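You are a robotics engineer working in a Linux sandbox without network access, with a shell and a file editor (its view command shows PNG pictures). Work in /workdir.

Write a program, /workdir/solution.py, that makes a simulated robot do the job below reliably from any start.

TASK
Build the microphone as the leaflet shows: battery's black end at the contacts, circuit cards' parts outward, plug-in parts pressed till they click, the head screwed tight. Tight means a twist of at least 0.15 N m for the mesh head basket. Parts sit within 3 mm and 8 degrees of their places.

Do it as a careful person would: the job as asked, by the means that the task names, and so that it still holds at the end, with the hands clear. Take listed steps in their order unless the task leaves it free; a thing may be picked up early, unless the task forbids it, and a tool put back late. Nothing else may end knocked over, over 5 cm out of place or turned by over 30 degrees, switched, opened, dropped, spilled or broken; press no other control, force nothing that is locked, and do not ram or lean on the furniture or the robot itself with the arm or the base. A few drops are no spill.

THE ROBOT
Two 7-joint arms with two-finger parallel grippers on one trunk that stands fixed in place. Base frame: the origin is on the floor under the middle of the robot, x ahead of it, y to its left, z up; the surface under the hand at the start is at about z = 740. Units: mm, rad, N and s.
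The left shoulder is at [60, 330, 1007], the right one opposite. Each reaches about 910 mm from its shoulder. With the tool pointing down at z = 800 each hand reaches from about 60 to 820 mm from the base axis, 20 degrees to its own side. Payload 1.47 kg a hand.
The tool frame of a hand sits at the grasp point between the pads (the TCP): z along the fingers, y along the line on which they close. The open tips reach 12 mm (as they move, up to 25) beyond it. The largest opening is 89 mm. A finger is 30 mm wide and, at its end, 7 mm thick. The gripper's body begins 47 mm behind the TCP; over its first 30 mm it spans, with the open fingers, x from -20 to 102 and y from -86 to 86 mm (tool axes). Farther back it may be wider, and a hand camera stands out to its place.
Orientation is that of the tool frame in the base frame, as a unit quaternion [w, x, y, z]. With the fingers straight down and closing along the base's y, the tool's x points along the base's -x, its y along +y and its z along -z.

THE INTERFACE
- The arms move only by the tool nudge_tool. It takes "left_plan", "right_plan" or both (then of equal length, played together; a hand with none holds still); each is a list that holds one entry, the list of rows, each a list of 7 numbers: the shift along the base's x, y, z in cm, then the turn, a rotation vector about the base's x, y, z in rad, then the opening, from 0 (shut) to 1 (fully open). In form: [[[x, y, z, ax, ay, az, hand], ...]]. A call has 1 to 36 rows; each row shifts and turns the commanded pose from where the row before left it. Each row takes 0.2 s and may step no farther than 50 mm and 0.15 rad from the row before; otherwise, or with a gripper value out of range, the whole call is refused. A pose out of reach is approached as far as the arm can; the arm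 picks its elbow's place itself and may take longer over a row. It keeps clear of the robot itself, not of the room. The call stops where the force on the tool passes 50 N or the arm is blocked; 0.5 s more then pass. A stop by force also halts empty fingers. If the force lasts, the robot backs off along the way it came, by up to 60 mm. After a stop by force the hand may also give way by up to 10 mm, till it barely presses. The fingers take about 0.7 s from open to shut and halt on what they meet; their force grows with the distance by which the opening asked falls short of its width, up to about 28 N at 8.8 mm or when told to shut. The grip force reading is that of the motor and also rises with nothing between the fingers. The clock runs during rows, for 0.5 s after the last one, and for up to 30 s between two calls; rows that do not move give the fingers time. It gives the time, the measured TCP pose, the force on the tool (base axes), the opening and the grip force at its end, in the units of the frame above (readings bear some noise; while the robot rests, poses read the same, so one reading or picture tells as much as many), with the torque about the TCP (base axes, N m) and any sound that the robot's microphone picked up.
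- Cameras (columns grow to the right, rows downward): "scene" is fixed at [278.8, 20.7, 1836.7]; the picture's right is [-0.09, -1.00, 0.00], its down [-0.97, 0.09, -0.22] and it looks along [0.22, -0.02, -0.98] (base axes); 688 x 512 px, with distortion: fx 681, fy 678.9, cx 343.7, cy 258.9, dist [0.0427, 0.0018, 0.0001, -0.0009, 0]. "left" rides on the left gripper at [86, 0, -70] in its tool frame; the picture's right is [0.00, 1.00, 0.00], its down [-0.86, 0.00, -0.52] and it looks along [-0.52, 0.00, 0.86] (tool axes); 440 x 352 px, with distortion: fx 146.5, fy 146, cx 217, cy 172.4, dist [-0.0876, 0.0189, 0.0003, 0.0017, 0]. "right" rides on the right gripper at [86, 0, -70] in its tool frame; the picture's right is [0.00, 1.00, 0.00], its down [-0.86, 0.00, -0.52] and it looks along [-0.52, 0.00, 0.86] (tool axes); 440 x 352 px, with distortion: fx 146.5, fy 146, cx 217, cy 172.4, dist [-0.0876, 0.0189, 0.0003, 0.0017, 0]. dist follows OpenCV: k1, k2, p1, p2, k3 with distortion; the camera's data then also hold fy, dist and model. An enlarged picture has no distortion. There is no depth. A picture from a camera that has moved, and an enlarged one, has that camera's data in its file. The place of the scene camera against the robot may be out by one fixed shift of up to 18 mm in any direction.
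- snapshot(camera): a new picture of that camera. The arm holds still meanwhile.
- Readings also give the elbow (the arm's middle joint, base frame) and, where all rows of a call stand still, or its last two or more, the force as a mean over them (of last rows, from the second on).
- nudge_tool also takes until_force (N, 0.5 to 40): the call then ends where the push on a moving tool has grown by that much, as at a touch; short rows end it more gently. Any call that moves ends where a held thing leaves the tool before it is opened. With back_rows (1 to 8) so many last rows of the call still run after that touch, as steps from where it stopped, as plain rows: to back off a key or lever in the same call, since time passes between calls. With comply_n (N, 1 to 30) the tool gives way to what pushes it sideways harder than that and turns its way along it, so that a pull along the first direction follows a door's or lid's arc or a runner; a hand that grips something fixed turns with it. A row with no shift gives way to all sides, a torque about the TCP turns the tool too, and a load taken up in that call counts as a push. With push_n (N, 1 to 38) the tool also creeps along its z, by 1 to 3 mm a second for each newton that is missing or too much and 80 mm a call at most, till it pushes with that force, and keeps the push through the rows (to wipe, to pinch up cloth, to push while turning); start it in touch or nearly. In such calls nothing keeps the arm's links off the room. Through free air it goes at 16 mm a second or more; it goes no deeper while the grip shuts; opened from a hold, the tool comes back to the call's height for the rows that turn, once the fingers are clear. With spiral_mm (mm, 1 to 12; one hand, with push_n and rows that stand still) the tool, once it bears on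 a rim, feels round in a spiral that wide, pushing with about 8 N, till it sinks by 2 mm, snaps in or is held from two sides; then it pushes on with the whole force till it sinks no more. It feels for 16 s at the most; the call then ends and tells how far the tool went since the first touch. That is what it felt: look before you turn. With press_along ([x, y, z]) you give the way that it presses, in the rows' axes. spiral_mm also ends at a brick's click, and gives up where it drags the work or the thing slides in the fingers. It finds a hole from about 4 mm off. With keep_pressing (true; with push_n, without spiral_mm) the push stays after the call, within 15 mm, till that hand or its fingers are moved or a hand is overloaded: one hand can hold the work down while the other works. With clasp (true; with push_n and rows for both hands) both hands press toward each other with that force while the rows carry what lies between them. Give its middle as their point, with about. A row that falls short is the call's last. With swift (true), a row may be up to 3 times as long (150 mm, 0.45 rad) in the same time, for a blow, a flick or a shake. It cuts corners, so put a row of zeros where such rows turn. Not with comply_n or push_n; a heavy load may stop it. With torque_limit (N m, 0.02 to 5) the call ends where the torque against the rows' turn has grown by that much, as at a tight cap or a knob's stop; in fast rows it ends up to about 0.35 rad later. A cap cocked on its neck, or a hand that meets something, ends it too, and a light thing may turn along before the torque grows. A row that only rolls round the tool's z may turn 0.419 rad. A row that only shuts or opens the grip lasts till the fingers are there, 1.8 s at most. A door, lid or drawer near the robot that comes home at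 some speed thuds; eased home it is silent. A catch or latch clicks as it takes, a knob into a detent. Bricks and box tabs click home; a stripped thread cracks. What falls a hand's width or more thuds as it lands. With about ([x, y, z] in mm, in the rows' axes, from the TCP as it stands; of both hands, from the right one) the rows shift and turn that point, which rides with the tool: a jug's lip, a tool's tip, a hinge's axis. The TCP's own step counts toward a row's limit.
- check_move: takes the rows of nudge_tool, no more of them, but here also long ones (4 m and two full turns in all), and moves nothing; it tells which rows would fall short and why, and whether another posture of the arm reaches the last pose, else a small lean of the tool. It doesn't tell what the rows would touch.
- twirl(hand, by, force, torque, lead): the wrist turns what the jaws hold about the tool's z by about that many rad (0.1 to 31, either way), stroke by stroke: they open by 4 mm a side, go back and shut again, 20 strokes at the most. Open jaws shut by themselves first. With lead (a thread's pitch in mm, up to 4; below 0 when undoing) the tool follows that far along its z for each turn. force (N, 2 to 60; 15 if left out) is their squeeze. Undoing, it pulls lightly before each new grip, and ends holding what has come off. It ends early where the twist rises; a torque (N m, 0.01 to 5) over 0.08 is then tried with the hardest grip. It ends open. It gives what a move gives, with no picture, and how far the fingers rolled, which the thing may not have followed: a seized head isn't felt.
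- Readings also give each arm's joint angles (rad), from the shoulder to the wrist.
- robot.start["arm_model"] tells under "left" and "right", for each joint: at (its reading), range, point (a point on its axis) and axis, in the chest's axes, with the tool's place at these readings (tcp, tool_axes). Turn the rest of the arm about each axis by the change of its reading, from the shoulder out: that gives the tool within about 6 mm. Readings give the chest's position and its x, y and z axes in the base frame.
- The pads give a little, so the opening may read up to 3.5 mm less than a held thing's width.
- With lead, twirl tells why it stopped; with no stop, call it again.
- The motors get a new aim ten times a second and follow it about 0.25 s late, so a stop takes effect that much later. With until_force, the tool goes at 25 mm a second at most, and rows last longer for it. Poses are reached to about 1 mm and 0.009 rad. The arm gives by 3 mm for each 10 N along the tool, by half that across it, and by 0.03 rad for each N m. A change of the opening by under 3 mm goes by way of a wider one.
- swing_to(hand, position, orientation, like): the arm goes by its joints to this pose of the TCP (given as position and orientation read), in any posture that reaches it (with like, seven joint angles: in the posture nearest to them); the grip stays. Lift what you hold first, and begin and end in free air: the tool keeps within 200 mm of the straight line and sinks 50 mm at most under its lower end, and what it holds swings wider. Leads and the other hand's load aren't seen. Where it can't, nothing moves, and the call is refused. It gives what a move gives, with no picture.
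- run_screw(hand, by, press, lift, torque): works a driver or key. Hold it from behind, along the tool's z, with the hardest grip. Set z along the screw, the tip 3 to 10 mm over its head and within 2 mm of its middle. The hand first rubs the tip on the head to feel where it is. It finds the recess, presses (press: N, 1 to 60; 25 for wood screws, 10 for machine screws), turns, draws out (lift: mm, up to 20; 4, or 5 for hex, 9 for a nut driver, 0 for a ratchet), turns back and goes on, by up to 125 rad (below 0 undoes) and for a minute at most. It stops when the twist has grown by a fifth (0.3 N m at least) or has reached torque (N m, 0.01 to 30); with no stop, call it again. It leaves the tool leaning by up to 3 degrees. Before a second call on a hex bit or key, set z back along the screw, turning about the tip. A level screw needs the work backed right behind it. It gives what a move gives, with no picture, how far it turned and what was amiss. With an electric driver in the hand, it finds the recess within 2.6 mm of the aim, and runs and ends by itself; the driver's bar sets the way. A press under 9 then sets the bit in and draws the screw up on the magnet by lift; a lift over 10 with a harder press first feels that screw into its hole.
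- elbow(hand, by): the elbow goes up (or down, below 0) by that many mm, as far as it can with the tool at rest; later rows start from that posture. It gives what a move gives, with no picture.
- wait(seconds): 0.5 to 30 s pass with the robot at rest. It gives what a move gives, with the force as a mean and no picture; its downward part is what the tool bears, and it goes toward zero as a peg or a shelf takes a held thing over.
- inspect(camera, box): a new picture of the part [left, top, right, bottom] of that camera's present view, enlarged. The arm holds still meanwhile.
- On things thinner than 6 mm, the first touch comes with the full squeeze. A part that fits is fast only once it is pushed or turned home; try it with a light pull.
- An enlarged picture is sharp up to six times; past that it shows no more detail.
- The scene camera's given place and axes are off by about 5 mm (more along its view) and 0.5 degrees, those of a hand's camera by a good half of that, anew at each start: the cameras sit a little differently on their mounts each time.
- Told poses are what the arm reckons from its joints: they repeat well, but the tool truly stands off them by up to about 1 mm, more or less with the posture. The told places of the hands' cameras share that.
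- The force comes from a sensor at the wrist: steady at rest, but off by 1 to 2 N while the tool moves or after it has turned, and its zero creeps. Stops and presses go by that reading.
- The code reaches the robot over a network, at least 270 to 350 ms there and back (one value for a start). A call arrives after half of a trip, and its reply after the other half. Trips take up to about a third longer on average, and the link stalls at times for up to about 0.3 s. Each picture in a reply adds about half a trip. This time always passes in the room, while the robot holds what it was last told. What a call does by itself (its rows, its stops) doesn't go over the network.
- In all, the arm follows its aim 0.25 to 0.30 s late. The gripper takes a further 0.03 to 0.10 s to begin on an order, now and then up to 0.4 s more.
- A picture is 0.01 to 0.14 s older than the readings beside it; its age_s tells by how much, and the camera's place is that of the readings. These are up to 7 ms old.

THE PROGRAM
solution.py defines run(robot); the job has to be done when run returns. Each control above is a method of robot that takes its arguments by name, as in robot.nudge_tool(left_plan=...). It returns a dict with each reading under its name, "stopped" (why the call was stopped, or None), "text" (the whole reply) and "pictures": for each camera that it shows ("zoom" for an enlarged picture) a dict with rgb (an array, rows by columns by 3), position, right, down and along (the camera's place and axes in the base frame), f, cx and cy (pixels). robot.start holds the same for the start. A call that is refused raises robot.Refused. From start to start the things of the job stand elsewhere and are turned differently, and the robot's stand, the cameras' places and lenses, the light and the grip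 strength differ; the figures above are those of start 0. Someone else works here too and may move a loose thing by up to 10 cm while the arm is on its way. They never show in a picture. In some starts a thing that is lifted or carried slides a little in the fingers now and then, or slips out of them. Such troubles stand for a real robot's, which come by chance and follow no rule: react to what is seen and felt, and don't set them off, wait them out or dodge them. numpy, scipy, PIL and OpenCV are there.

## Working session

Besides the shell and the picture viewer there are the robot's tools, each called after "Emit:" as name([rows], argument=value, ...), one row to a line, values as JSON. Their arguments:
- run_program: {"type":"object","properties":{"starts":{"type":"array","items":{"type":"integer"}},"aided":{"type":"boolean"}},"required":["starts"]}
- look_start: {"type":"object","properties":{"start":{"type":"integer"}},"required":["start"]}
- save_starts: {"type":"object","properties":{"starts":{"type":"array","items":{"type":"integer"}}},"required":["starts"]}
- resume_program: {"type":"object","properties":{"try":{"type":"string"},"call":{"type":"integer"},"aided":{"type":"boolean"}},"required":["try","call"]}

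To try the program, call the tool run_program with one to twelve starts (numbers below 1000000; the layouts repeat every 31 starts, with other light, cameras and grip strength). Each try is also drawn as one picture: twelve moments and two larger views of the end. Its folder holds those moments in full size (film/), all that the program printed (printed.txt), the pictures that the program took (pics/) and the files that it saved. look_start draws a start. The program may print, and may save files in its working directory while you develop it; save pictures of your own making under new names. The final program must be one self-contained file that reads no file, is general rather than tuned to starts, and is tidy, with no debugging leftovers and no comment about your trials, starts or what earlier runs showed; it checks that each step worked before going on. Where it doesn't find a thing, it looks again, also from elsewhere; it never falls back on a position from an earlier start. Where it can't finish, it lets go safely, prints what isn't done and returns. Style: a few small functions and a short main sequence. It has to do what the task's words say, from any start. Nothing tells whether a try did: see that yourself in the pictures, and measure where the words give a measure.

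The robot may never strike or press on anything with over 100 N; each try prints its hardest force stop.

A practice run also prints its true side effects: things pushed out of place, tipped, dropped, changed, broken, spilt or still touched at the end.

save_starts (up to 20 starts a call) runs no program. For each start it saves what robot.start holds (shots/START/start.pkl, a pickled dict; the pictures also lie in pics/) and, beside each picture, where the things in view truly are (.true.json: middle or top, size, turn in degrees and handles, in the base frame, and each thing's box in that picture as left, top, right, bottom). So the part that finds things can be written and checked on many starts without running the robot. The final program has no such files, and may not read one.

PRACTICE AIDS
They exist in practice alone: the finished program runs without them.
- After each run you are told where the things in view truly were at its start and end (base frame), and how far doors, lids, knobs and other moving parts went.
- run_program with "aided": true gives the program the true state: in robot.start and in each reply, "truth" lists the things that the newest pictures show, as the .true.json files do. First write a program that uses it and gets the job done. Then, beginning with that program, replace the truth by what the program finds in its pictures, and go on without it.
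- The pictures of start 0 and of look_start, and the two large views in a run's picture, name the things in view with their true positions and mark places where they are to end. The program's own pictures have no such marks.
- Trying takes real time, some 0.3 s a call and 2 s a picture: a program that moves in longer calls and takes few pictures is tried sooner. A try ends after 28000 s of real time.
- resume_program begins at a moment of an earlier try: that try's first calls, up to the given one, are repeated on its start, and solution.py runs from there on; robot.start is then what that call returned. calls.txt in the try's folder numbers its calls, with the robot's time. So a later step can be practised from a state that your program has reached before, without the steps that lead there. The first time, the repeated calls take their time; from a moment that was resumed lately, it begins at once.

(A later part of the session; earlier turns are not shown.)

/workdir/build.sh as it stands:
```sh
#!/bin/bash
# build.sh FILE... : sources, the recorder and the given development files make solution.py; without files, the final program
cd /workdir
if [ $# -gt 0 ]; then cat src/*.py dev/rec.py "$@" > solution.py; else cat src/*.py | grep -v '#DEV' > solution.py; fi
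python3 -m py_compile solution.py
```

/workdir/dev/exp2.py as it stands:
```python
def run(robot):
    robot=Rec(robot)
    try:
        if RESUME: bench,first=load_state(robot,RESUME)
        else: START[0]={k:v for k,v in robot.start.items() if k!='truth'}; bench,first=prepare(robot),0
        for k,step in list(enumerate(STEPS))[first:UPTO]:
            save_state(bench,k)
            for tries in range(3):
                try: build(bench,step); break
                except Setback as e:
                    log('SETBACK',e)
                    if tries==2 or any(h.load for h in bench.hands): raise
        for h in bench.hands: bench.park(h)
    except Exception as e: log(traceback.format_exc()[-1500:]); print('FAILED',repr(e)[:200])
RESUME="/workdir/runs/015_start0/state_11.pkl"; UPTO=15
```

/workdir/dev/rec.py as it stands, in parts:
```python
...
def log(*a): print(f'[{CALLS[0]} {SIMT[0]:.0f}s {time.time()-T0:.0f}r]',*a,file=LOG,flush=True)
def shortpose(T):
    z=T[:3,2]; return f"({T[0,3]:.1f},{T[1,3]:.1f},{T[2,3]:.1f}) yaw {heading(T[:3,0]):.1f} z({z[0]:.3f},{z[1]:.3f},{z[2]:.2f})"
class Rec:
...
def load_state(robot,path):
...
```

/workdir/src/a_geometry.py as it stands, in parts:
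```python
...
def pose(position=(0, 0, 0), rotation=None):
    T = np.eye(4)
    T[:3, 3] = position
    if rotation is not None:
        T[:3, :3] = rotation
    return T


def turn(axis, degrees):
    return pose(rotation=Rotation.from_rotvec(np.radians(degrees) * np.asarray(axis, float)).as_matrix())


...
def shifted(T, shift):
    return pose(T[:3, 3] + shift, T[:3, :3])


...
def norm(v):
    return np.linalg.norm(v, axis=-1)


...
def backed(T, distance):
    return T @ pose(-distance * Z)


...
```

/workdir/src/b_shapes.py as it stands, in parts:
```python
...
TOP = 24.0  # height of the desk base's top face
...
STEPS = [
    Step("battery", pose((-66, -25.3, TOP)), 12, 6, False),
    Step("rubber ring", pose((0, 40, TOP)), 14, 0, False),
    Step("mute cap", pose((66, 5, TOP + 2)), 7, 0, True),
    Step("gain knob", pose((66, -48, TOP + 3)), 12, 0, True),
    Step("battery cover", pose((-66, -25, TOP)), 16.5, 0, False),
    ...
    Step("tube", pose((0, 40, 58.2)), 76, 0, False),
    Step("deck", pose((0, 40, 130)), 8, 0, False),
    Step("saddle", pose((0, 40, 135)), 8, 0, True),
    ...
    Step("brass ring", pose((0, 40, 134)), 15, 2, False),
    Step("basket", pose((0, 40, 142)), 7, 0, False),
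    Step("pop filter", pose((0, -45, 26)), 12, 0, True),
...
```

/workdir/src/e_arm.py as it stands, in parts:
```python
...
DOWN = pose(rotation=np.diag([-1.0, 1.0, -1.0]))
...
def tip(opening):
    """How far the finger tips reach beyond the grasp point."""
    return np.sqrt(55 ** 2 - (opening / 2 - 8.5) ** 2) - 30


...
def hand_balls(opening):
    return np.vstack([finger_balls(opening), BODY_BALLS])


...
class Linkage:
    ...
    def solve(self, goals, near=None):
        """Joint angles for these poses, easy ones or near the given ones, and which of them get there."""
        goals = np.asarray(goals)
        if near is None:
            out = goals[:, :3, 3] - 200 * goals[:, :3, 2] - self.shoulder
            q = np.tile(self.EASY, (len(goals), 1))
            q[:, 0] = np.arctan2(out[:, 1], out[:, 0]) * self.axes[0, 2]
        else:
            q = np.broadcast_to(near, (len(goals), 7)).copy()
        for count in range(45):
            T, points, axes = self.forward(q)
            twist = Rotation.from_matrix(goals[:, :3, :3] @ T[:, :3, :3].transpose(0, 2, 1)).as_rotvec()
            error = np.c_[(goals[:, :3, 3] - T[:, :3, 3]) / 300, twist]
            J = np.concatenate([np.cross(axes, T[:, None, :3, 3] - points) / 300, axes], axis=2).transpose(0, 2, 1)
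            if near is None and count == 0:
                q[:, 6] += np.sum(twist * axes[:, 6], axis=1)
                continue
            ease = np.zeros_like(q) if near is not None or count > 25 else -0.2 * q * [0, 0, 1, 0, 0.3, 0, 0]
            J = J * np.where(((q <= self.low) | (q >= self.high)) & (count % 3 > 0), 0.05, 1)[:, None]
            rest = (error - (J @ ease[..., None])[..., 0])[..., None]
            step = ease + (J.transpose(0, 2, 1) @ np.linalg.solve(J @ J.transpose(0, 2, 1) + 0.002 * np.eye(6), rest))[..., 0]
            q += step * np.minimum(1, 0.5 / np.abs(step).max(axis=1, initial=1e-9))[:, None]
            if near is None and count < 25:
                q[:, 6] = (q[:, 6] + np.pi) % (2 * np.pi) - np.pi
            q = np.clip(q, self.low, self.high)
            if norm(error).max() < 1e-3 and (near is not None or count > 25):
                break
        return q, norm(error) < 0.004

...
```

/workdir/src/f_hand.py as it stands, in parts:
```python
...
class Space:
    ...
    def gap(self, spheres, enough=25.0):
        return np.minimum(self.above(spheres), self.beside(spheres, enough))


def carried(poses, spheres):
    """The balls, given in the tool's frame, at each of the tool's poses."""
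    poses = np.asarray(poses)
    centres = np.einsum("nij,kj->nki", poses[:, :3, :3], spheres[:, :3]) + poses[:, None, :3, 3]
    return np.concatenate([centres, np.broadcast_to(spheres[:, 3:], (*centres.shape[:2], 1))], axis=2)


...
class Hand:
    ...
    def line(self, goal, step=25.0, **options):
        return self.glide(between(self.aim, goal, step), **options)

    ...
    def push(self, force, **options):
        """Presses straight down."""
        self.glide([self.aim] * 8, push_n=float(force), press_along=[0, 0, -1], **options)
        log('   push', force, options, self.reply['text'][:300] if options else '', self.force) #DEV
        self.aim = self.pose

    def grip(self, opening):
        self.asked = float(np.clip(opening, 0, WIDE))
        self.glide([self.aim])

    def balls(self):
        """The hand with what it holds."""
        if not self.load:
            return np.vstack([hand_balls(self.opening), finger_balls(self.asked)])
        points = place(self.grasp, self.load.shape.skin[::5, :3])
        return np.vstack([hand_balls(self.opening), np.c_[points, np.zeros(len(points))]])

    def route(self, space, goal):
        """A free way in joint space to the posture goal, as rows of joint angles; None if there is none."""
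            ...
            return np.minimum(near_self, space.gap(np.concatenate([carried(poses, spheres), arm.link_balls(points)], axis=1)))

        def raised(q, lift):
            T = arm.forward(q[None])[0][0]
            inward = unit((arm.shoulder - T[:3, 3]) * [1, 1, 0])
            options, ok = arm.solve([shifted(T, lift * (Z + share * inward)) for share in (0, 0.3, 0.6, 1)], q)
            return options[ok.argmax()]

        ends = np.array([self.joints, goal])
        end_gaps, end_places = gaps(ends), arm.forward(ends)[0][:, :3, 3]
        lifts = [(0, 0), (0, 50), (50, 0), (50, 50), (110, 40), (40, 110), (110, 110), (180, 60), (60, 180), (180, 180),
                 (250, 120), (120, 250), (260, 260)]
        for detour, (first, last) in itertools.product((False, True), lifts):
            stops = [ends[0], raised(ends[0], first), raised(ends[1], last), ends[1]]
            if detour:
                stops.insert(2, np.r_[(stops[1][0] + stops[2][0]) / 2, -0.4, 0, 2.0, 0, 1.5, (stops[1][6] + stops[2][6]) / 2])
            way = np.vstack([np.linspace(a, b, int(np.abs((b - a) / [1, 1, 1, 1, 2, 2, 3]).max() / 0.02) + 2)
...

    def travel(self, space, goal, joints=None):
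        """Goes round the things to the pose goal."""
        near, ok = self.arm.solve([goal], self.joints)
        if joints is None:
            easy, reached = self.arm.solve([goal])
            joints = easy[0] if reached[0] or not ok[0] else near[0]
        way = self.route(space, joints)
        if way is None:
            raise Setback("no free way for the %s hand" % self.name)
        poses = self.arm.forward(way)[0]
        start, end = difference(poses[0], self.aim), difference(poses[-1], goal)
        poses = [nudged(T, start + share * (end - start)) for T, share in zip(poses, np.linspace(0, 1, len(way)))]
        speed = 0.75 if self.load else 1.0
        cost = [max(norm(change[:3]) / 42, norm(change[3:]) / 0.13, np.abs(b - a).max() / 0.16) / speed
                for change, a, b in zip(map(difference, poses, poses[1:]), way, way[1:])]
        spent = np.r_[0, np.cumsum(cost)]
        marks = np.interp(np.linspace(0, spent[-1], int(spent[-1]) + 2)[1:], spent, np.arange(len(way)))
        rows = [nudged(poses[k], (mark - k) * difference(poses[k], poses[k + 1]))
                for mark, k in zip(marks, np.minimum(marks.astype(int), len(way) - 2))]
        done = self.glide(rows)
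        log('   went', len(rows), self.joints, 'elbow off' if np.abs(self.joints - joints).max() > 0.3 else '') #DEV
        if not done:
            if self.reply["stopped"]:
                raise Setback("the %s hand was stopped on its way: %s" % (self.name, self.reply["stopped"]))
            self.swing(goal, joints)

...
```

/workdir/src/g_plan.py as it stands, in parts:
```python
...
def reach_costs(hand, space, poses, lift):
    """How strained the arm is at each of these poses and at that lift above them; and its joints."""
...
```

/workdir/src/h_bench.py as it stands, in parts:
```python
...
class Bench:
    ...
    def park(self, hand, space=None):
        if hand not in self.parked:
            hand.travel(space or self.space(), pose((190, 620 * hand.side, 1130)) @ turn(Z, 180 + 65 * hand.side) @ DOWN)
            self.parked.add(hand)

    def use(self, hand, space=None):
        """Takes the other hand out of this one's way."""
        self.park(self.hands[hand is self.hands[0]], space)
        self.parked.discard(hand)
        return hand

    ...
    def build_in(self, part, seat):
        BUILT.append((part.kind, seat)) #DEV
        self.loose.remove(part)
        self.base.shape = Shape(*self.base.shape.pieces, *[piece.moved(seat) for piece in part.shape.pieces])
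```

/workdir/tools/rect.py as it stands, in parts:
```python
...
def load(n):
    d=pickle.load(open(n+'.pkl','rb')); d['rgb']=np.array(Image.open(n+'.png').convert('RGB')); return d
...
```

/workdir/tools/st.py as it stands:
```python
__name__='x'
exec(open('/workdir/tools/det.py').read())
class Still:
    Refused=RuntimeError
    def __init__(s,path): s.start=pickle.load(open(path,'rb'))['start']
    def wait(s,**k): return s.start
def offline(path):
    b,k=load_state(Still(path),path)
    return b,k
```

```bash
cd /workdir && cut -c1-300 runs/017_start0/log.txt | grep -v "arrive miss\|^left_\|^right_\|^  " | head -90
```

```text
[423 695s 4r] STATE 11 at call 423
[423 695s 6r] ===== capsule right 3.1 29.9 [ 0.   1.5 25. ] lean 90 49.9
[423 695s 6r]    route False 0 0 [ 1.2   0.55 -0.75  1.52  0.38  1.24  1.96] [-1.15 -0.51 -0.    2.05 -0.    1.6  -0.02]
[424 703s 10r]    went 22 [ 0.13 -0.85 -0.71  2.   -0.53  1.81  0.6 ] elbow off
[424 703s 10r]    route False 0 0 [-1.24 -0.52  0.07  2.05  0.03  1.6  -0.04] [ 0.97  0.02  0.05  2.55 -0.01  0.57  1.01]
[425 709s 12r]    went 22 [-0.72 -0.13  1.76  2.54  0.22  0.59  0.84] elbow off
[426 709s 13r]    route False 0 0 [-0.72 -0.13  1.76  2.54  0.22  0.59  0.84] [ 0.86  0.18 -0.    2.38 -0.01  0.58  0.85]
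[427 712s 14r]    went 11 [-0.1   0.32  0.95  2.35 -0.46  0.64  1.18] elbow off
[428 712s 16r] examine capsule ['2994/0.72', '3019/0.72', '2080/0.52', '1947/0.47', '2004/0.49', '1961/0.48'] (369.6,0.6,754.1) yaw -88.5 z(-1.000,-0.026,0.01) [ 0.94  0.1   0.6  -0.1   0.73  0.47]
[431 718s 18r] at part [0.1  0.05 0.06] [0.  0.2 0.4]
[434 722s 21r] hold [0.84 0.84] 30.0 [ 0.24  0.11  0.32 -0.02 -0.28  0.01] [ 0.21  0.11  0.38 -0.02 -0.35  0.01]
[434 722s 22r]    route False 50 0 [-0.11  0.31  0.96  2.35 -0.43  0.65  1.14] [ 1.02  0.02 -0.08  2.41 -2.07  1.17 -0.61]
[435 730s 27r]    went 36 [-0.02  0.03  0.96  2.41 -2.08  1.18 -0.62] elbow off
[437 730s 28r]    route False 0 0 [-0.02  0.03  0.96  2.41 -2.08  1.18 -0.62] [ 1.02  0.24 -0.08  2.39 -2.13  1.26 -0.41]
[438 734s 30r]    went 9 [ 0.04  0.38  0.92  2.41 -2.27  1.49 -0.56] elbow off
[441 734s 32r] hold [0.8 0.8] 30.0 [ 0.04  0.03 -0.07 -0.04  0.47 -0.08] [ 0.22  0.03 -0.26 -0.03  0.77 -0.07]
[441 734s 32r] refit base 0.8193215157885699 [ 2.15 -1.64 -0.06 -0.01  0.   -0.34]
[441 734s 33r]     local (0.784052484547238, 44.77906611088321) [-0.    0.08 -0.01] (502.1,-10.9,748.2) yaw -90.3 z(0.001,-0.005,1.00)
[447 743s 38r]     nudge_tool {'until_force': 4} {'stopped': 'stopped in row 3 (right hand): the force on the tool changed by as much as was asked; the ', 'heard': 'snap'}
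[447 743s 38r] touch: left 1.5 of 7.0 [-0.5  1.1 -1.6]
[448 745s 41r]    push 20 {}  [-8.6 -4.8 19.4]
[448 745s 41r] pushed: left 0.5 [-8.6 -4.8 19.4] [ 0.85  1.07  0.54  0.36 -1.98 -0.04]
[452 749s 45r] SEAT capsule 0.78 [-0.06  0.1   1.36 -0.05 -0.61 -0.14] TRUE off [ 0.   -0.    2.02] yaw 0 tilt 0 foot 155
[452 749s 45r] STATE 12 at call 452
[452 749s 57r] ===== brass ring right 2.4 51.6 [0. 0. 2.] lean 0 71.6
[452 749s 57r]    route False 110 40 [ 0.12  0.48  0.89  2.46 -2.28  1.64 -0.5 ] [ 0.42  0.17  0.05  2.19 -0.01  0.78  2.04]
[454 772s 66r]    went 39 [-0.3   0.24  0.78  2.18 -0.24  0.8   2.21] elbow off
[455 772s 67r]    route False 0 0 [-0.3   0.24  0.78  2.18 -0.24  0.8   2.21] [ 0.31  0.19 -0.    2.33  0.    0.62  1.88]
[456 774s 68r]    went 5 [-0.39  0.25  0.69  2.32 -0.26  0.64  2.07] elbow off
[457 774s 68r] examine brass ring ['1890/0.27'] (485.4,-194.6,760.3) yaw -0.2 z(-0.065,0.035,1.00) [ 1.29 -0.22 -0.7  -2.02 -3.74  0.07]
[461 780s 71r] at part [ 0.18  0.57 -0.05] [-0.3 -0.2  0.2]
[464 784s 75r] hold [0.61 0.75] 51.3 [ 0.5   0.15  0.31 -2.26 -2.15 -0.12] [ 1.13  0.17 -0.3  -2.21 -2.35 -0.16]
[464 784s 75r]    route False 50 0 [-0.34  0.21  0.66  2.37 -0.33  0.58  2.15] [0.6  0.05 0.02 1.95 0.03 1.1  0.35]
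[465 789s 79r]    went 21 [-0.36  0.08  1.    1.95 -0.05  1.09  0.41] elbow off
[467 789s 81r]    route False 0 50 [-0.36  0.08  1.    1.95 -0.05  1.09  0.41] [0.57 0.31 0.01 1.63 0.03 1.16 0.3 ]
[468 793s 83r]    went 10 [-0.16  0.45  0.9   1.61 -0.34  1.2   0.54] elbow off
[471 793s 85r] hold [0.8  0.84] 51.3 [ 0.1  -0.02 -0.18 -0.79  0.29 -0.1 ] [ 0.47 -0.01 -0.59 -0.78  0.38 -0.08]
[471 793s 85r] refit base 0.5892595174450845 [-0.19  0.47  0.37 -0.19 -0.01 -0.58]
[471 793s 85r]     local (0.6417238868030646, 2915.1299484997903) [-0.02 -0.12 -0.14] (500.6,-10.3,748.6) yaw -90.5 z(0.004,-0.002,1.00)
[477 805s 92r] touch: left -0.4 of 13.0 [-0.2  0.  -0.4]
[477 805s 92r] pushed: left -0.4 [-0.2  0.  -0.4] [ 1.03 -0.46  1.55  0.17 -0.09  0.21]
[481 808s 95r] SEAT brass ring 0.71 [ 0.35 -0.53 -0.14  0.06  0.82  0.04] TRUE off [ 0.   -1.    1.05] yaw -0 tilt 0 foot 135
[481 808s 95r] STATE 13 at call 481
[481 808s 96r] ===== basket right 0.2 50.8 [ 0.  0. 20.] lean 0 70.8
[481 808s 97r]    route False 110 40 [-0.17  0.49  0.89  1.7  -0.38  1.09  0.57] [ 0.11  0.59 -0.02  1.65 -0.    0.88 -2.  ]
[482 816s 100r]    went 20 [-0.65  0.88  1.    1.59 -0.82  1.11 -1.53] elbow off
[483 816s 101r]    route False 180 60 [-0.65  0.88  1.    1.59 -0.82  1.11 -1.53] [ 0.22  0.52 -0.    1.8  -0.02  0.81 -1.86]
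[484 820s 102r]    went 14 [-0.59  0.82  1.01  1.74 -0.82  1.04 -1.37] elbow off
[485 820s 105r] examine basket ['3286/0.51', '3251/0.50', '0/0.00', '0/0.00', '0/0.00', '0/0.00', '0/0.00', '0/0.00', '0/0.00'] (625.4,-208.6,749.3) yaw -147.9 z(0.012,0.010,1.00) [ 2.03  0.67 -3.54 -0.01  2.01 -0.  ]
[485 820s 106r] ===== basket right 0.2 50.8 [ 0.  0. 20.] lean 0 70.8
[485 820s 106r]    route False 110 110 [-0.59  0.82  1.01  1.74 -0.82  1.04 -1.37] [ 0.3   0.37  0.02  1.99 -0.02  0.79  0.86]
[486 829s 110r]    went 26 [-0.3   0.47  0.67  1.98 -0.4   0.84  1.12] elbow off
[487 829s 110r]    route False 50 0 [-0.3   0.47  0.67  1.98 -0.4   0.84  1.12] [ 0.22  0.55 -0.    1.74 -0.01  0.86  0.75]
[488 832s 111r]    went 6 [-0.27  0.64  0.58  1.72 -0.43  0.92  1.02] elbow off
[489 832s 113r] examine basket ['2827/0.44', '2863/0.44', '0/0.00', '0/0.00'] (625.9,-208.8,749.0) yaw -1.6 z(-0.007,-0.012,1.00) [-0.21 -0.95 -0.34  1.26 -1.11  0.  ]
[492 838s 116r] at part [-0.5   0.3   0.61] [ 0.1 -0.2 -0.1]
[496 841s 120r] hold [0.64 0.69] 50.7 [ 0.43  0.02 -0.39 -0.06 -0.33 -0.03] [ 0.93  0.04 -0.88 -0.03 -0.38 -0.04]
[496 841s 120r]    route False 0 0 [-0.32  0.63  0.61  1.76 -0.44  0.88  1.01] [0.59 0.06 0.   1.85 0.   1.22 0.09]
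[497 845s 123r]    went 11 [-0.41  0.12  1.06  1.85 -0.11  1.23  0.17] elbow off
[499 845s 124r]    route False 0 50 [-0.41  0.12  1.06  1.85 -0.11  1.23  0.17] [0.59 0.34 0.   1.51 0.   1.28 0.07]
[500 850s 127r]    went 11 [-0.13  0.51  0.95  1.49 -0.41  1.35  0.33] elbow off
[504 850s 129r] hold [0.65 0.67] 50.7 [ 0.31  0.05 -0.28  0.03 -0.19 -0.15] [ 0.7   0.06 -0.64  0.04 -0.22 -0.15]
[504 850s 129r] refit base 0.4664325157185238 [-0.44 -0.91 -0.28 -0.4   0.39  0.63]
[504 850s 130r]     local (0.4688568902329442, 3143.496107650414) [-0.19  0.16  0.61] (500.6,-11.0,749.6) yaw -90.2 z(0.006,0.007,1.00)
[510 862s 137r]     nudge_tool {'until_force': 4} {'stopped': 'stopped in row 14 (right hand): the force on the tool changed by as much as was asked; the'}
[510 862s 137r] touch: left 5.1 of 7.0 [-0.4  0.1  0.3]
[512 869s 149r]     nudge_tool {'push_n': 20.0, 'press_along': [0, 0, -1], 'spiral_mm': 3} {'stopped': 'stopped in row 8 (right hand): it sank and bears again, or is held from two sides; the com', 'the right tool went since the first touch': [-0.7, -2.4, -0.3]}
[512 869s 149r]    push 20 {'spiral_mm': 3} t: 869.4
[512 869s 149r] pushed: left 4.7 [-0.7 -0.4  0.2] [ 0.81 -1.74  4.72  1.21 -1.47  0.49]
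[513 871s 150r]     nudge_tool {'until_force': 10} {'stopped': 'stopped in row 3 (right hand): the force on the tool changed by as much as was asked; the '}
[513 871s 151r]    route False 110 40 [-0.14  0.5   0.89  1.66 -0.43  1.15  0.33] [ 0.6   0.07  0.    1.84 -0.    1.23  0.08]
[514 874s 155r]     nudge_tool {} {'heard': 'pop'}
[514 874s 155r]    went 13 [-0.29  0.12  0.94  1.83 -0.11  1.25  0.16] elbow off
[516 874s 157r]    route False 0 50 [-0.29  0.12  0.94  1.83 -0.11  1.25  0.16] [ 0.59  0.35  0.    1.49 -0.    1.3   0.07]
[517 878s 161r]    went 10 [-0.07  0.49  0.87  1.48 -0.38  1.35  0.31] elbow off
[521 878s 164r] hold [0.59 0.71] 50.4 [ 1.08  0.1   0.32  0.12 -0.89 -0.08] [ 1.94  0.02 -0.43 -0.05 -1.1  -0.06]
[521 878s 164r] refit base 0.4287633490381791 [ 0.32  0.14 -1.13  0.32  0.11 -1.26]
[521 878s 164r]     local (0.32208112631077646, 3166.2057231100493) [-0.28 -0.26 -0.67] (500.7,-11.1,747.8) yaw -91.4 z(0.008,0.001,1.00)
[527 890s 174r]     nudge_tool {'until_force': 4} {'stopped': 'stopped in row 14 (right hand): the force on the tool changed by as much as was asked; the'}
[527 890s 174r] touch: left 7.3 of 7.0 [ 0.7  0.  -2.1]
[529 901s 192r]     nudge_tool {'push_n': 20.0, 'press_along': [0, 0, -1], 'spiral_mm': 3} {'stopped': 'stopped in row 8 (right hand): it sank and bears again, or is held from two sides; the com', 'the right tool went since the first touch': [0.2, -2.1, -0.4]}
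[529 901s 192r]    push 20 {'spiral_mm': 3} t: 901.0
[529 901s 192r] pushed: left 6.7 [0.  0.  0.1] [ 2.1   0.17  6.68  2.1  -1.14 -0.32]
[530 904s 196r]    route False 50 0 [-0.15  0.42  0.89  1.59 -0.33  1.23  0.3 ] [0.6  0.05 0.   1.88 0.   1.19 0.1 ]
[531 907s 200r]    went 10 [-0.29  0.08  0.92  1.88 -0.07  1.2   0.16] elbow off
[533 907s 201r]    route False 0 50 [-0.29  0.08  0.92  1.88 -0.07  1.2   0.16] [ 0.59  0.33 -0.    1.54  0.    1.25  0.09]
[534 911s 205r]    went 10 [-0.1   0.45  0.87  1.53 -0.36  1.3   0.32] elbow off
[538 911s 208r] hold [0.7  0.72] 50.4 [ 0.19 -0.01 -0.46 -0.17 -1.7  -0.01] [ 0.48 -0.02 -0.86 -0.23 -1.88 -0.05]
[538 911s 208r] refit base 0.4470544996594549 [-0.06 -0.07 -0.53  0.41 -0.15 -0.09]
[538 911s 209r]     local (0.33416222808855994, 2990.597740580952) [-0.16 -0.27 -0.2 ] (500.5,-11.4,747.1) yaw -91.6 z(0.005,-0.005,1.00)
```

```bash
cd /workdir && sed -i 's#Step("basket", pose((0, 40, 142)), 7, 0, False)#Step("basket", pose((0, 40, 142)), 7, 5, False)#; s#Step("deck", pose((0, 40, 130)), 8, 0, False)#Step("deck", pose((0, 40, 130)), 8, 0, True)#' src/b_shapes.py && sed -i 's#^RESUME=.*#RESUME="/workdir/runs/017_start0/state_13.pkl"; UPTO=15#' dev/exp2.py; ./build.sh dev/exp2.py
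```

```text
(no output)
```

Emit:
resume_program(try="017_start0", call=481, aided=true)

```text
start 0: the program ran to its end; ended at 870 s after 33 calls; force stops 0; side effects: none; picture: runs/018_start0/film.png
truly, at the start (base frame, mm): microphone desk base middle [500.0, -10.0, 768.0], turned -90.0 degrees; rubber damping ring middle [308.0, 77.0, 754.0], turned 61.0 degrees; preamp circuit card middle [581.0, 250.0, 780.0], turned -90.0 degrees; preamp circuit card middle [581.0, 325.0, 780.0], turned -90.0 degrees; microphone body tube middle [644.0, 73.0, 785.0], turned -28.0 degrees; brass trim ring middle [485.0, -195.0, 765.0], turned -90.0 degrees; nine volt battery middle [343.0, 239.0, 758.0], turned -82.0 degrees; microphone frame middle [473.0, 184.0, 771.0], turned -78.0 degrees; capsule deck middle [504.0, 329.0, 758.0], turned -23.0 degrees; capsule saddle middle [643.0, 302.0, 761.0], turned 135.0 degrees; microphone capsule middle [349.0, 0.0, 754.0], turned -88.0 degrees; mesh head basket middle [625.0, -208.0, 785.0], turned 132.0 degrees; battery cover middle [308.0, 369.0, 759.0], turned -52.0 degrees; gain knob middle [386.0, 154.0, 758.0], turned -176.0 degrees; mute button cap middle [297.0, 0.0, 747.0], turned -103.0 degrees; pop filter middle [545.0, -330.0, 850.0], turned -90.0 degrees
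truly, at the end (base frame, mm): microphone desk base middle [500.0, -10.0, 768.0], turned -90.0 degrees; rubber damping ring middle [540.0, -10.0, 780.0], turned 100.0 degrees; microphone body tube middle [541.0, -10.0, 843.0], turned -29.0 degrees; brass trim ring middle [541.0, -11.0, 887.0], turned 15.0 degrees; microphone frame middle [540.0, -10.0, 831.0], turned 90.0 degrees; capsule deck middle [540.0, -10.0, 889.0], turned -91.0 degrees; capsule saddle middle [540.0, -10.0, 898.0], turned -90.0 degrees; microphone capsule middle [540.0, -10.0, 923.0], turned 90.0 degrees; mesh head basket middle [540.0, -10.0, 932.0], turned -168.0 degrees; battery cover middle [475.0, 56.0, 785.0], turned 89.0 degrees; gain knob middle [453.0, -76.0, 785.0], turned -57.0 degrees; mute button cap middle [506.0, -76.0, 783.0], turned -91.0 degrees; pop filter middle [545.0, -330.0, 850.0], turned -90.0 degrees; microphone kit board middle [480.0, -10.0, 754.0], turned -90.0 degrees; microphone leaflet middle [813.0, 69.0, 873.0], turned -85.0 degrees
FAILED StopIteration()
```

```bash
cd /workdir && cut -c1-700 runs/018_start0/log.txt | grep -v "arrive miss\|^left_\|^  \|  route\|  went" | head -90
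```

```text
[482 813s 72r] STATE 13 at call 482
[482 813s 73r] ===== basket right 0.2 50.8 [ 0.  0. 20.] lean 0 70.8
[487 827s 82r] examine basket ['3148/0.48', '3075/0.47', '0/0.00', '0/0.00', '0/0.00', '0/0.00', '0/0.00', '0/0.00', '0/0.00'] (625.6,-208.7,748.7) yaw -148.3 z(0.007,0.005,1.00) [ 2.04  0.38 -4.1   0.3   1.7   0.  ]
[487 827s 83r] ===== basket right 0.2 50.8 [ 0.  0. 20.] lean 0 70.8
[491 839s 90r] examine basket ['2969/0.46', '2976/0.46', '0/0.00', '0/0.00'] (625.4,-208.8,748.6) yaw -2.7 z(-0.002,-0.009,1.00) [-0.55 -0.57 -0.1   0.81 -0.5  -0.  ]
[494 844s 93r] at part [-0.21 -0.01  0.53] [-0.1  0.3 -0.1]
[498 848s 98r] hold [0.64 0.68] 50.7 [ 0.55 -0.18 -0.1  -0.54 -0.17 -0.08] [ 1.04 -0.15 -0.54 -0.56 -0.2  -0.07]
[506 856s 107r] hold [0.65 0.69] 50.7 [ 0.33  0.17 -0.27  0.01 -0.2   0.07] [ 0.77  0.18 -0.67 -0.   -0.24  0.07]
[506 856s 107r] refit base 0.6079858573970742 [-0.77 -0.48 -1.25  0.11  0.23  0.12]
[506 856s 107r]     local (0.5401861854702867, 3191.921774892365) [-0.29 -0.03 -0.53] (500.2,-10.7,747.5) yaw -90.5 z(0.004,-0.002,1.00)
[510 866s 113r]     nudge_tool {'until_force': 4} {'stopped': 'stopped in row 13 (right hand): the force on the tool changed by as much as was asked; the'}
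[510 866s 113r] touch: left 2.0 of 2.0 [ 1.2  2.8 -0.4]
[510 866s 113r] pushed: left 2.0 [ 1.2  2.8 -0.4] [ 0.95  0.75  6.99  0.06 -0.43  0.08]
[514 869s 117r] SEAT basket 0.51 [ 0.63  0.63  6.92 -0.93 -0.05  0.27] TRUE off [ 0.   -0.    5.65] yaw -18 tilt 0 foot 148
[514 869s 118r] SETBACK no free way for the right hand
[514 869s 118r] Traceback (most recent call last):
StopIteration
```

```bash
cd /workdir && export OMP_NUM_THREADS=1 OPENBLAS_NUM_THREADS=1 && tail -n 12 runs/018_start0/log.txt | cut -c1-200; grep "went\|route" runs/018_start0/log.txt | tail -3; cat > /tmp/p3.py <<'E'
exec(open('/workdir/tools/st.py').read())
b,k=offline('runs/018_start0/state_13.pkl'); step=STEPS[k]
part=next(p for p in b.loose if p.kind==step.kind); b.build_in(part,step.seat)
space=b.space()
tools = np.array([b.base.pose @ pose((0, 40, 142 + 50)) @ turn(Z, yaw) @ DOWN for yaw in range(0, 360, 15)])
options = [(hand, *reach_costs(hand, space, tools, 50)) for hand in b.hands]
for h,c,j in options: print(c)
hand, costs, joints = min(options, key=lambda option: option[1].min())
k = np.argmin(costs + 0.2 * joints[:, 6] ** 2); print(hand.name,joints[k])
E
python3 /tmp/p3.py
```

```text
[510 866s 113r] touch: left 2.0 of 2.0 [ 1.2  2.8 -0.4]
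[510 866s 113r] pushed: left 2.0 [ 1.2  2.8 -0.4] [ 0.95  0.75  6.99  0.06 -0.43  0.08]
[514 869s 117r] SEAT basket 0.51 [ 0.63  0.63  6.92 -0.93 -0.05  0.27] TRUE off [ 0.   -0.    5.65] yaw -18 tilt 0 foot 148
[514 869s 118r] SETBACK no free way for the right hand
[514 869s 118r] Traceback (most recent call last):
  File "solution.py", line 1852, in run
    try: build(bench,step); break
         ~~~~~^^^^^^^^^^^^
  File "solution.py", line 1745, in build
    part = next(part for part in bench.loose if part.kind == step.kind)
StopIteration

[499 852s 100r]    went 11 [-0.36  0.11  0.99  1.85 -0.09  1.23  0.15] elbow off
[501 852s 102r]    route False 0 50 [-0.36  0.11  0.99  1.85 -0.09  1.23  0.15] [0.58 0.34 0.   1.51 0.01 1.28 0.07]
[502 856s 104r]    went 10 [-0.11  0.48  0.9   1.5  -0.38  1.34  0.31] elbow off
[0.   0.28 1.5  1.5  1.5  1.5  0.63 0.01 0.   0.   0.   0.   0.   0.   0.   0.   0.   0.   0.   0.   0.   0.   0.   0.  ]
[0.   0.   0.   0.   0.   0.01 0.67 1.5  1.5  1.5  1.48 0.25 0.   0.   0.   0.   0.   0.   0.   0.   0.   0.   0.   0.  ]
right [0.59 0.38 0.   1.62 0.   1.14 0.07]
```

```bash
cd /workdir && python3 - <<'E'
p='src/e_arm.py'; s=open(p).read()
s=s.replace("""ease = np.zeros_like(q) if near is not None or count > 25 else -0.2 * q * [0, 0, 1, 0, 0.3, 0, 0]""","""ease = -0.3 * q * [0, 0, 1, 0, 0.3, 0, 0] * (count <= 25)""")
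s=s.replace("""if norm(error).max() < 1e-3 and (near is not None or count > 25):""","""if norm(error).max() < 1e-3 and np.abs(step).max() < 0.01:""")
s=s.replace('''"""Joint angles for these poses, easy ones or near the given ones, and which of them get there."""''','''"""Easy joint angles for these poses, sought from the given ones if any, and which of them get there."""''')
open(p,'w').write(s)
p='src/f_hand.py'; s=open(p).read()
s=s.replace("ends = np.array([self.joints, goal])","ends = np.array([arm.solve([self.pose], self.joints)[0][0], goal])")
s=s.replace("'elbow off' if np.abs(self.joints - joints).max() > 0.3 else ''","'wrist off' if np.abs(self.joints - joints)[4:].max() > 0.8 else ''")
open(p,'w').write(s)
E
./build.sh dev/exp2.py
```

```text
(no output)
```

Emit:
resume_program(try="017_start0", call=481, aided=true)

```text
start 0: the program ran to its end; ended at 873 s after 36 calls; force stops 0; side effects: none; picture: runs/019_start0/film.png
truly, at the start (base frame, mm): microphone desk base middle [500.0, -10.0, 768.0], turned -90.0 degrees; rubber damping ring middle [308.0, 77.0, 754.0], turned 61.0 degrees; preamp circuit card middle [581.0, 250.0, 780.0], turned -90.0 degrees; preamp circuit card middle [581.0, 325.0, 780.0], turned -90.0 degrees; microphone body tube middle [644.0, 73.0, 785.0], turned -28.0 degrees; brass trim ring middle [485.0, -195.0, 765.0], turned -90.0 degrees; nine volt battery middle [343.0, 239.0, 758.0], turned -82.0 degrees; microphone frame middle [473.0, 184.0, 771.0], turned -78.0 degrees; capsule deck middle [504.0, 329.0, 758.0], turned -23.0 degrees; capsule saddle middle [643.0, 302.0, 761.0], turned 135.0 degrees; microphone capsule middle [349.0, 0.0, 754.0], turned -88.0 degrees; mesh head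 basket middle [625.0, -208.0, 785.0], turned 132.0 degrees; battery cover middle [308.0, 369.0, 759.0], turned -52.0 degrees; gain knob middle [386.0, 154.0, 758.0], turned -176.0 degrees; mute button cap middle [297.0, 0.0, 747.0], turned -103.0 degrees; pop filter middle [545.0, -330.0, 850.0], turned -90.0 degrees
truly, at the end (base frame, mm): microphone desk base middle [501.0, -10.0, 768.0], turned -90.0 degrees; rubber damping ring middle [540.0, -10.0, 780.0], turned 100.0 degrees; microphone body tube middle [541.0, -10.0, 843.0], turned -29.0 degrees; brass trim ring middle [541.0, -11.0, 887.0], turned 15.0 degrees; microphone frame middle [541.0, -10.0, 831.0], turned 90.0 degrees; capsule deck middle [541.0, -10.0, 889.0], turned -91.0 degrees; mesh head basket middle [541.0, -10.0, 932.0], turned -93.0 degrees; battery cover middle [476.0, 56.0, 785.0], turned 89.0 degrees; gain knob middle [453.0, -76.0, 785.0], turned -57.0 degrees; mute button cap middle [506.0, -76.0, 783.0], turned -91.0 degrees; pop filter middle [545.0, -330.0, 850.0], turned -90.0 degrees; microphone kit board middle [480.0, -10.0, 754.0], turned -90.0 degrees; microphone leaflet middle [813.0, 69.0, 873.0], turned -85.0 degrees
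FAILED StopIteration()
```

```bash
cd /workdir && cut -c1-900 runs/019_start0/log.txt | grep -v "arrive miss\|^left_\|^  \|  went" | head -120
```

```text
[482 813s 11r] STATE 13 at call 482
[482 813s 12r] ===== basket right 0.2 50.8 [ 0.  0. 20.] lean 0 70.8
[482 813s 12r]    route False 0 0 [-0.92 -0.52 -0.16  2.04 -0.08  1.61  0.08] [-1.15 -0.51 -0.    2.05 -0.    1.6  -0.02]
[483 816s 14r]    route False 110 40 [0.52 0.34 0.06 1.72 0.03 1.04 0.3 ] [ 0.1   0.59 -0.01  1.65 -0.    0.88 -2.  ]
[485 820s 19r]    route False 0 50 [ 0.05  0.59  0.05  1.64 -0.05  0.89 -1.96] [ 0.22  0.52 -0.    1.8  -0.02  0.81 -1.86]
[487 823s 22r] examine basket ['2650/0.41', '2568/0.40', '0/0.00', '0/0.00', '0/0.00', '0/0.00', '0/0.00'] (627.2,-213.2,749.0) yaw -148.3 z(-0.017,0.093,1.00) [ 2.79 -0.91 -3.99 -4.76  0.36 -0.21]
[487 823s 23r] ===== basket right 0.2 50.8 [ 0.  0. 20.] lean 0 70.8
[487 823s 23r]    route False 50 50 [ 0.17  0.52  0.05  1.79 -0.06  0.81 -1.83] [ 0.36  0.39 -0.02  1.99 -0.12  0.78  0.97]
[489 831s 30r]    route False 0 50 [ 0.31  0.39  0.04  1.99 -0.15  0.78  0.98] [ 0.27  0.55 -0.03  1.75 -0.11  0.85  0.85]
[491 834s 33r] examine basket ['2632/0.41', '2722/0.42', '0/0.00'] (625.9,-208.4,748.7) yaw -4.0 z(-0.009,-0.012,1.00) [-1.01  1.   -0.14  6.    0.45 -0.09]
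[491 834s 34r] ===== basket right 0.2 50.8 [ 0.  0. 20.] lean 0 70.8
[491 834s 34r]    route False 50 50 [ 0.22  0.55  0.03  1.75 -0.15  0.85  0.88] [0.31 0.65 0.01 1.56 0.   0.92 2.16]
[493 839s 38r]    route False 0 50 [ 0.28  0.65  0.06  1.56 -0.03  0.93  2.18] [0.21 0.54 0.   1.78 0.01 0.82 2.04]
[495 842s 42r] examine basket ['2570/0.40', '2619/0.40', '0/0.00'] (625.6,-209.1,749.1) yaw -4.5 z(-0.009,0.006,1.00) [-0.32  0.    0.4  -1.   -0.02 -0.01]
[497 846s 45r] at part [-0.14 -0.09 -0.24] [ 0.1 -0.1  0.7]
[501 850s 54r] hold [0.62 0.63] 50.7 [ 0.38 -0.14  0.14 -0.69 -0.45 -0.13] [ 0.57 -0.13 -0.03 -0.7  -0.46 -0.12]
[501 850s 54r]    route False 0 0 [ 0.16  0.54  0.06  1.77 -0.05  0.83  2.09] [0.59 0.06 0.   1.85 0.01 1.22 0.08]
[504 856s 63r]    route False 0 0 [0.55 0.06 0.05 1.85 0.01 1.22 0.08] [0.58 0.34 0.   1.51 0.01 1.28 0.07]
[509 859s 70r] hold [0.67 0.68] 50.7 [ 0.14  0.11 -0.14  0.08  0.01 -0.08] [ 0.35  0.11 -0.37  0.06 -0.02 -0.09]
[509 859s 70r] refit base 0.5723722626693517 [-0.68 -0.32 -1.09  0.14  0.25  0.09]
[509 859s 70r]     local (0.47163688299388046, 3218.1815152034137) [-0.12  0.38 -0.5 ] (500.5,-10.2,747.7) yaw -90.6 z(0.004,-0.002,1.00)
[513 869s 81r]     nudge_tool {'until_force': 4} {'stopped': 'stopped in row 13 (right hand): the force on the tool changed by as much as was asked; the'}
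[513 869s 81r] touch: left 1.7 of 2.0 [0.8 0.3 0.6]
[513 869s 81r] pushed: left 1.7 [0.8 0.3 0.6] [ 0.78  0.19  6.67 -0.25 -0.37  0.26]
[517 872s 86r] SEAT basket 0.53 [ 0.7   0.56  7.13 -0.23 -0.2   0.25] TRUE off [ 0.   -0.    5.65] yaw -33 tilt 0 foot 148
[517 872s 87r] SETBACK no free way for the right hand
[517 872s 87r] Traceback (most recent call last):
StopIteration
```

```bash
cd /workdir && export OMP_NUM_THREADS=1 OPENBLAS_NUM_THREADS=1 && cat >> /tmp/p3.py <<'E'
T=b.base.pose@pose((0,40,142+6+20+15+70))@turn(Z,15*k)@DOWN
hand.pose=hand.aim=T; hand.joints=hand.arm.solve([T])[0][0]; hand.opening=58.8; hand.asked=70
print(space.gap(carried([T,backed(tools[k],50),tools[k]],hand.balls())))
way=hand.route(space,joints[k]); print(way is None)
E
python3 /tmp/p3.py | tail -3
```

```text
right [0.59 0.38 0.   1.62 0.   1.14 0.07]
[25.   16.11  4.39]
True
```

```bash
cd /workdir && python3 - <<'E'
p='src/f_hand.py'; s=open(p).read()
s=s.replace('''    def travel(self, space, goal, joints=None):
        """Goes round the things to the pose goal."""
        near, ok = self.arm.solve([goal], self.joints)
        if joints is None:
            easy, reached = self.arm.solve([goal])
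            joints = easy[0] if reached[0] or not ok[0] else near[0]
        way = self.route(space, joints)
''','''    def travel(self, space, goal, like=None):
        """Goes round the things to the pose goal, in an easy posture or in one like this."""
        (joints,), (reached,) = self.arm.solve([goal], like)
        way = self.route(space, joints) if reached else None
''')
open(p,'w').write(s)
E
./build.sh dev/exp2.py
```

```text
(no output)
```

Emit:
resume_program(try="017_start0", call=481, aided=true)

```text
start 0: the program ran to its end; ended at 1011 s after 73 calls; force stops 0; side effects: none; picture: runs/020_start0/film.png
truly, at the start (base frame, mm): microphone desk base middle [500.0, -10.0, 768.0], turned -90.0 degrees; rubber damping ring middle [308.0, 77.0, 754.0], turned 61.0 degrees; preamp circuit card middle [581.0, 250.0, 780.0], turned -90.0 degrees; preamp circuit card middle [581.0, 325.0, 780.0], turned -90.0 degrees; microphone body tube middle [644.0, 73.0, 785.0], turned -28.0 degrees; brass trim ring middle [485.0, -195.0, 765.0], turned -90.0 degrees; nine volt battery middle [343.0, 239.0, 758.0], turned -82.0 degrees; microphone frame middle [473.0, 184.0, 771.0], turned -78.0 degrees; capsule deck middle [504.0, 329.0, 758.0], turned -23.0 degrees; capsule saddle middle [643.0, 302.0, 761.0], turned 135.0 degrees; microphone capsule middle [349.0, 0.0, 754.0], turned -88.0 degrees; mesh head basket middle [625.0, -208.0, 785.0], turned 132.0 degrees; battery cover middle [308.0, 369.0, 759.0], turned -52.0 degrees; gain knob middle [386.0, 154.0, 758.0], turned -176.0 degrees; mute button cap middle [297.0, 0.0, 747.0], turned -103.0 degrees; pop filter middle [545.0, -330.0, 850.0], turned -90.0 degrees
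truly, at the end (base frame, mm): microphone desk base middle [501.0, -10.0, 768.0], turned -90.0 degrees; rubber damping ring middle [540.0, -10.0, 780.0], turned 100.0 degrees; microphone body tube middle [541.0, -10.0, 843.0], turned -29.0 degrees; brass trim ring middle [541.0, -11.0, 887.0], turned 15.0 degrees; microphone frame middle [541.0, -10.0, 831.0], turned 90.0 degrees; capsule deck middle [541.0, -10.0, 889.0], turned -91.0 degrees; mesh head basket middle [541.0, -10.0, 928.0], turned 177.0 degrees; battery cover middle [476.0, 56.0, 785.0], turned 89.0 degrees; gain knob middle [453.0, -76.0, 785.0], turned -57.0 degrees; mute button cap middle [506.0, -76.0, 783.0], turned -91.0 degrees; pop filter middle [456.0, -10.0, 874.0], turned 90.0 degrees
```

```bash
cd /workdir && cut -c1-900 runs/020_start0/log.txt | grep -v "arrive miss\|^left_\|^  \|  went\|  route" | head -120
```

```text
[482 813s 8r] STATE 13 at call 482
[482 813s 9r] ===== basket right 0.2 50.8 [ 0.  0. 20.] lean 0 70.8
[487 823s 21r] examine basket ['2949/0.45', '2883/0.44', '0/0.00', '0/0.00', '0/0.00', '0/0.00', '0/0.00', '0/0.00', '0/0.00'] (625.4,-208.7,748.9) yaw -147.8 z(0.013,0.003,1.00) [ 2.05  0.4  -3.97  0.37  2.05  0.01]
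[487 823s 22r] ===== basket right 0.2 50.8 [ 0.  0. 20.] lean 0 70.8
[491 834s 32r] examine basket ['2682/0.41', '2736/0.42', '0/0.00'] (625.7,-208.8,748.7) yaw -1.6 z(-0.006,-0.009,1.00) [-0.39 -0.55 -0.2   0.73 -1.05 -0.  ]
[493 838s 36r] at part [0.15 0.26 0.3 ] [-0.1  0.1  0.6]
[497 842s 45r] hold [0.61 0.46] 50.7 [ 0.42 -0.12 -0.12 -0.62 -0.28 -0.12] [  1.73  -0.02  -1.45  -0.   -14.25  -0.08]
[505 849s 62r] hold [0.66 0.68] 50.7 [ 0.26  0.09 -0.24 -0.01 -0.21 -0.05] [ 0.64  0.09 -0.62 -0.01 -0.27 -0.06]
[505 849s 63r] refit base 0.6193070534459761 [-0.95 -0.16 -0.76  0.13  0.24  0.13]
[505 849s 63r]     local (0.6069733061462914, 3235.3085885396467) [-0.2   0.1  -0.09] (500.1,-10.3,748.4) yaw -90.5 z(0.004,-0.003,1.00)
[511 862s 80r]     nudge_tool {'until_force': 4} {'stopped': 'stopped in row 13 (right hand): the force on the tool changed by as much as was asked; the'}
[511 862s 80r] touch: left 1.4 of 2.0 [ 1.8  2.3 -1.6]
[511 862s 80r] pushed: left 1.4 [ 1.8  2.3 -1.6] [ 0.76  0.36  6.36  0.12 -0.08  0.13]
[515 865s 86r] SEAT basket 0.51 [ 0.53  0.57  6.01 -0.66 -0.16  0.04] TRUE off [ 0.   -0.    5.65] yaw -18 tilt 0 foot 148
[518 935s 220r]     twirl {'hand': 'right', 'by': 25.0, 'force': 15, 'torque': 0.25, 'lead': 2.0} {'fingers rolled': 18.326, 'strokes': 7}
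[518 935s 220r] twirl t: 934.8
right_position: [542.1, -10.0, 938.8]
right_orientation: [-0.004, -0.493, 0.87, 0.004]
right_wrist_force: [0.3, 0.1, -0.6]
right_mean force: [0.04, -0.02, -0.5]
right_wrist_torque: [-0.03, 0.05, 0.05]
right_opening: 63.9
right_finger_force: 0.1
right_joint angles: [0.588, 0.393, -0.007, 1.604, 0.012, 1.152, 2.688]
right_elbow: [194.0, -241.0, 1258.1]
chest position: [0.2, -0.1, 1006.9]
chest axes: [[1.0, 0.0, 0.0], [0.0, 1.0, 0.0], [0.0, 0.0, 1.0]]
fingers rolled: 18.326
strokes: 7 (542.1,-10.0,938.8) yaw -120.9 z(-0.011,0.003,-1.00) TRUE off [ 0.   -0.    1.65] yaw 40 tilt 0 foot 143
[519 935s 221r] TRUE off [ 0.   -0.    1.65] yaw 40 tilt 0 foot 143 [{'name': 'microphone desk base', 'centre': [501.0, -10.0, 768.0], 'size': [200.0, 170.0, 39.0], 'yaw': -90.0, 'tilt': 0, 'foot_top_z': [749.0, 788.0]}]
[520 956s 263r]     twirl {'hand': 'right', 'by': 25.0, 'force': 15, 'torque': 0.25, 'lead': 2.0} {'stopped': 'the twist at the wrist rose to the torque asked for', 'fingers rolled': 0.524, 'strokes': 2}
[520 956s 263r] twirl t: 956.5
right_position: [541.4, -11.4, 939.5]
right_orientation: [-0.004, 0.796, 0.605, 0.001]
right_wrist_force: [-0.2, -0.1, -0.4]
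right_mean force: [-0.19, -0.18, -0.28]
right_wrist_torque: [0.02, -0.02, 0.02]
right_opening: 64.5
right_finger_force: 0.1
right_joint angles: [0.208, 0.414, 0.452, 1.621, -0.185, 1.147, -0.597]
right_elbow: [213.0, -274.0, 1256.0]
chest position: [0.2, -0.1, 1006.9]
chest axes: [[1.0, 0.0, 0.0], [0.0, 1.0, 0.0], [0.0, 0.0, 1.0]]
fingers rolled: 0.524
strokes: 2
stopped: the twist at the wrist rose to the torque asked for (541.4,-11.4,939.5) yaw 74.5 z(-0.003,0.008,-1.00) TRUE off [ 0.   -0.    1.65] yaw -3 tilt 0 foot 143
[521 956s 264r] TRUE off [ 0.   -0.    1.65] yaw -3 tilt 0 foot 143 [{'name': 'microphone desk base', 'centre': [501.0, -10.0, 768.0], 'size': [200.0, 170.0, 39.0], 'yaw': -90.0, 'tilt': 0, 'foot_top_z': [749.0, 788.0]}]
[523 960s 266r] STATE 14 at call 523
[523 960s 267r] ===== pop filter right 1.1 10 [ -0.   0. 181.] lean 0 30
[527 968s 277r] examine pop filter ['2793/0.60'] (545.3,-327.0,751.2) yaw -90.4 z(0.001,-0.019,1.00) [ 2.07  0.63  0.19  1.08  0.04 -0.21]
[531 974s 282r] at part [ 0.09 -0.69 -0.14] [0.  0.  0.1]
[535 977s 288r] hold [0.84 0.85] 9.9 [ 1.29  0.03  0.57  0.    0.75 -0.08] [ 1.1   0.03  0.96  0.    0.76 -0.08]
[543 988s 309r] hold [0.73 0.74] 9.9 [ 0.23  0.35  0.26 -0.24 -0.19 -0.06] [ 0.27  0.35  0.16 -0.24 -0.28 -0.05]
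[543 988s 309r] refit base 0.5510253438193817 [ 2.74 -0.61 -0.57 -0.31 -0.46  0.22]
[543 988s 309r]     local (0.6418988251887616, 874.2699221256144) [-0.05  0.2  -0.18] (501.4,-10.3,747.5) yaw -90.5 z(0.002,0.000,1.00)
[548 998s 323r]     nudge_tool {'until_force': 4} {'stopped': 'stopped in row 7 (right hand): the force on the tool changed by as much as was asked; the ', 'heard': 'snap'}
[548 998s 323r] touch: left 1.2 of 12.0 [-0.3 -0.2 -0.2]
[549 1000s 330r]    push 20 {}  [-6.6 -6.1 19.1]
[549 1000s 330r] pushed: left 1.1 [-6.6 -6.1 19.1] [ 0.16 -0.68  1.09 -0.1  -0.12 -0.18]
[553 1004s 338r] SEAT pop filter 0.68 [ 0.19  0.21  0.99 -0.38  0.04 -0.37] TRUE off [0.   0.   1.08] yaw -0 tilt 0 foot 27
```

```bash
cd /workdir && export OMP_NUM_THREADS=1 OPENBLAS_NUM_THREADS=1 && cat > dev/exp3.py <<'E'
def tap(bench,hand,local,yaw):
    T=bench.base.pose@pose(local)@turn(Z,yaw)@DOWN
    T=backed(T,tip(0))
    bench.use(hand); hand.grip(0)
    hand.travel(bench.space(),backed(T,30)); hand.line(backed(T,-5),4,until_force=4); z=hand.pose[2,3]
    hand.push(30); log('TAP',local,z-T[2,3],hand.pose[2,3]-T[2,3],hand.reply.get('heard'))
    hand.line(backed(T,40))
def run(robot):
    robot=Rec(robot)
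    bench,first=load_state(robot,RESUME); L,R=bench.hands
    if first==1: tap(bench,L,(-66,-28,TOP+17),0)
    else: tap(bench,R,(0,40,64.3+62),90+90*0)
    hand=R; bench.use(R); hand.grip(40)
    T=bench.base.pose@pose((0,-45,TOP+2))@turn(X,35)@turn(Z,-90)@DOWN; T=backed(T,tip(24)+8)
    log(T, bench.space().gap(carried([T],hand_balls(40))))
    hand.travel(bench.space(),backed(T,40)); hand.line(T,6,until_force=6); hand.grip(0); log('open',hand.opening)
    for k in range(4):
        hand.line(shifted(hand.aim,[-18,-8,0]),6); log(shortpose(hand.pose),hand.force,hand.reply['right_wrist_torque'],hand.reply['stopped'])
    hand.grip(40); hand.line(backed(hand.aim,50))
    for h in bench.hands: bench.park(h)
RESUME="/workdir/runs/014_start0/state_1.pkl"
E
./build.sh dev/exp3.py
python3 - <<'E'
import json,numpy as np
for s in range(20):
    th=json.load(open(f'/workdir/shots/{s}/pics/000_scene.true.json'))['things']
    b=[t for t in th if 'desk base' in t['name']][0]; y=np.radians(b['yaw']); c=np.array(b['centre'][:2]); p=c+40*np.array([-np.sin(y),np.cos(y)])
    print(s,c,b['yaw'],[round(np.linalg.norm(p-[60,330*k])) for k in (1,-1)])
E
```

```text
0 [500. -10.] -90.0 [588, 577]
1 [ 550. -110.] -90.0 [689, 574]
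2 [626. -28.] 73.0 [631, 614]
3 [664. -19.] -70.0 [724, 719]
4 [550. -60.] -90.0 [658, 595]
5 [ 728. -162.] 176.0 [852, 677]
6 [457. -74.] 25.0 [529, 479]
7 [ 704. -134.] 115.0 [775, 634]
8 [590.  -9.] -89.0 [663, 655]
9 [708. -55.] -179.0 [776, 690]
10 [593.   1.] -88.0 [660, 662]
11 [ 644. -162.] -90.0 [795, 646]
12 [600. -10.] -90.0 [672, 662]
13 [ 732. -149.] -178.0 [850, 688]
14 [593.  80.] -94.0 [626, 703]
15 [634. -18.] 92.0 [638, 618]
16 [ 600. -160.] -90.0 [759, 604]
17 [ 487. -130.] -5.0 [602, 493]
18 [550. -60.] -90.0 [658, 595]
19 [696.  10.] -163.0 [740, 715]
```

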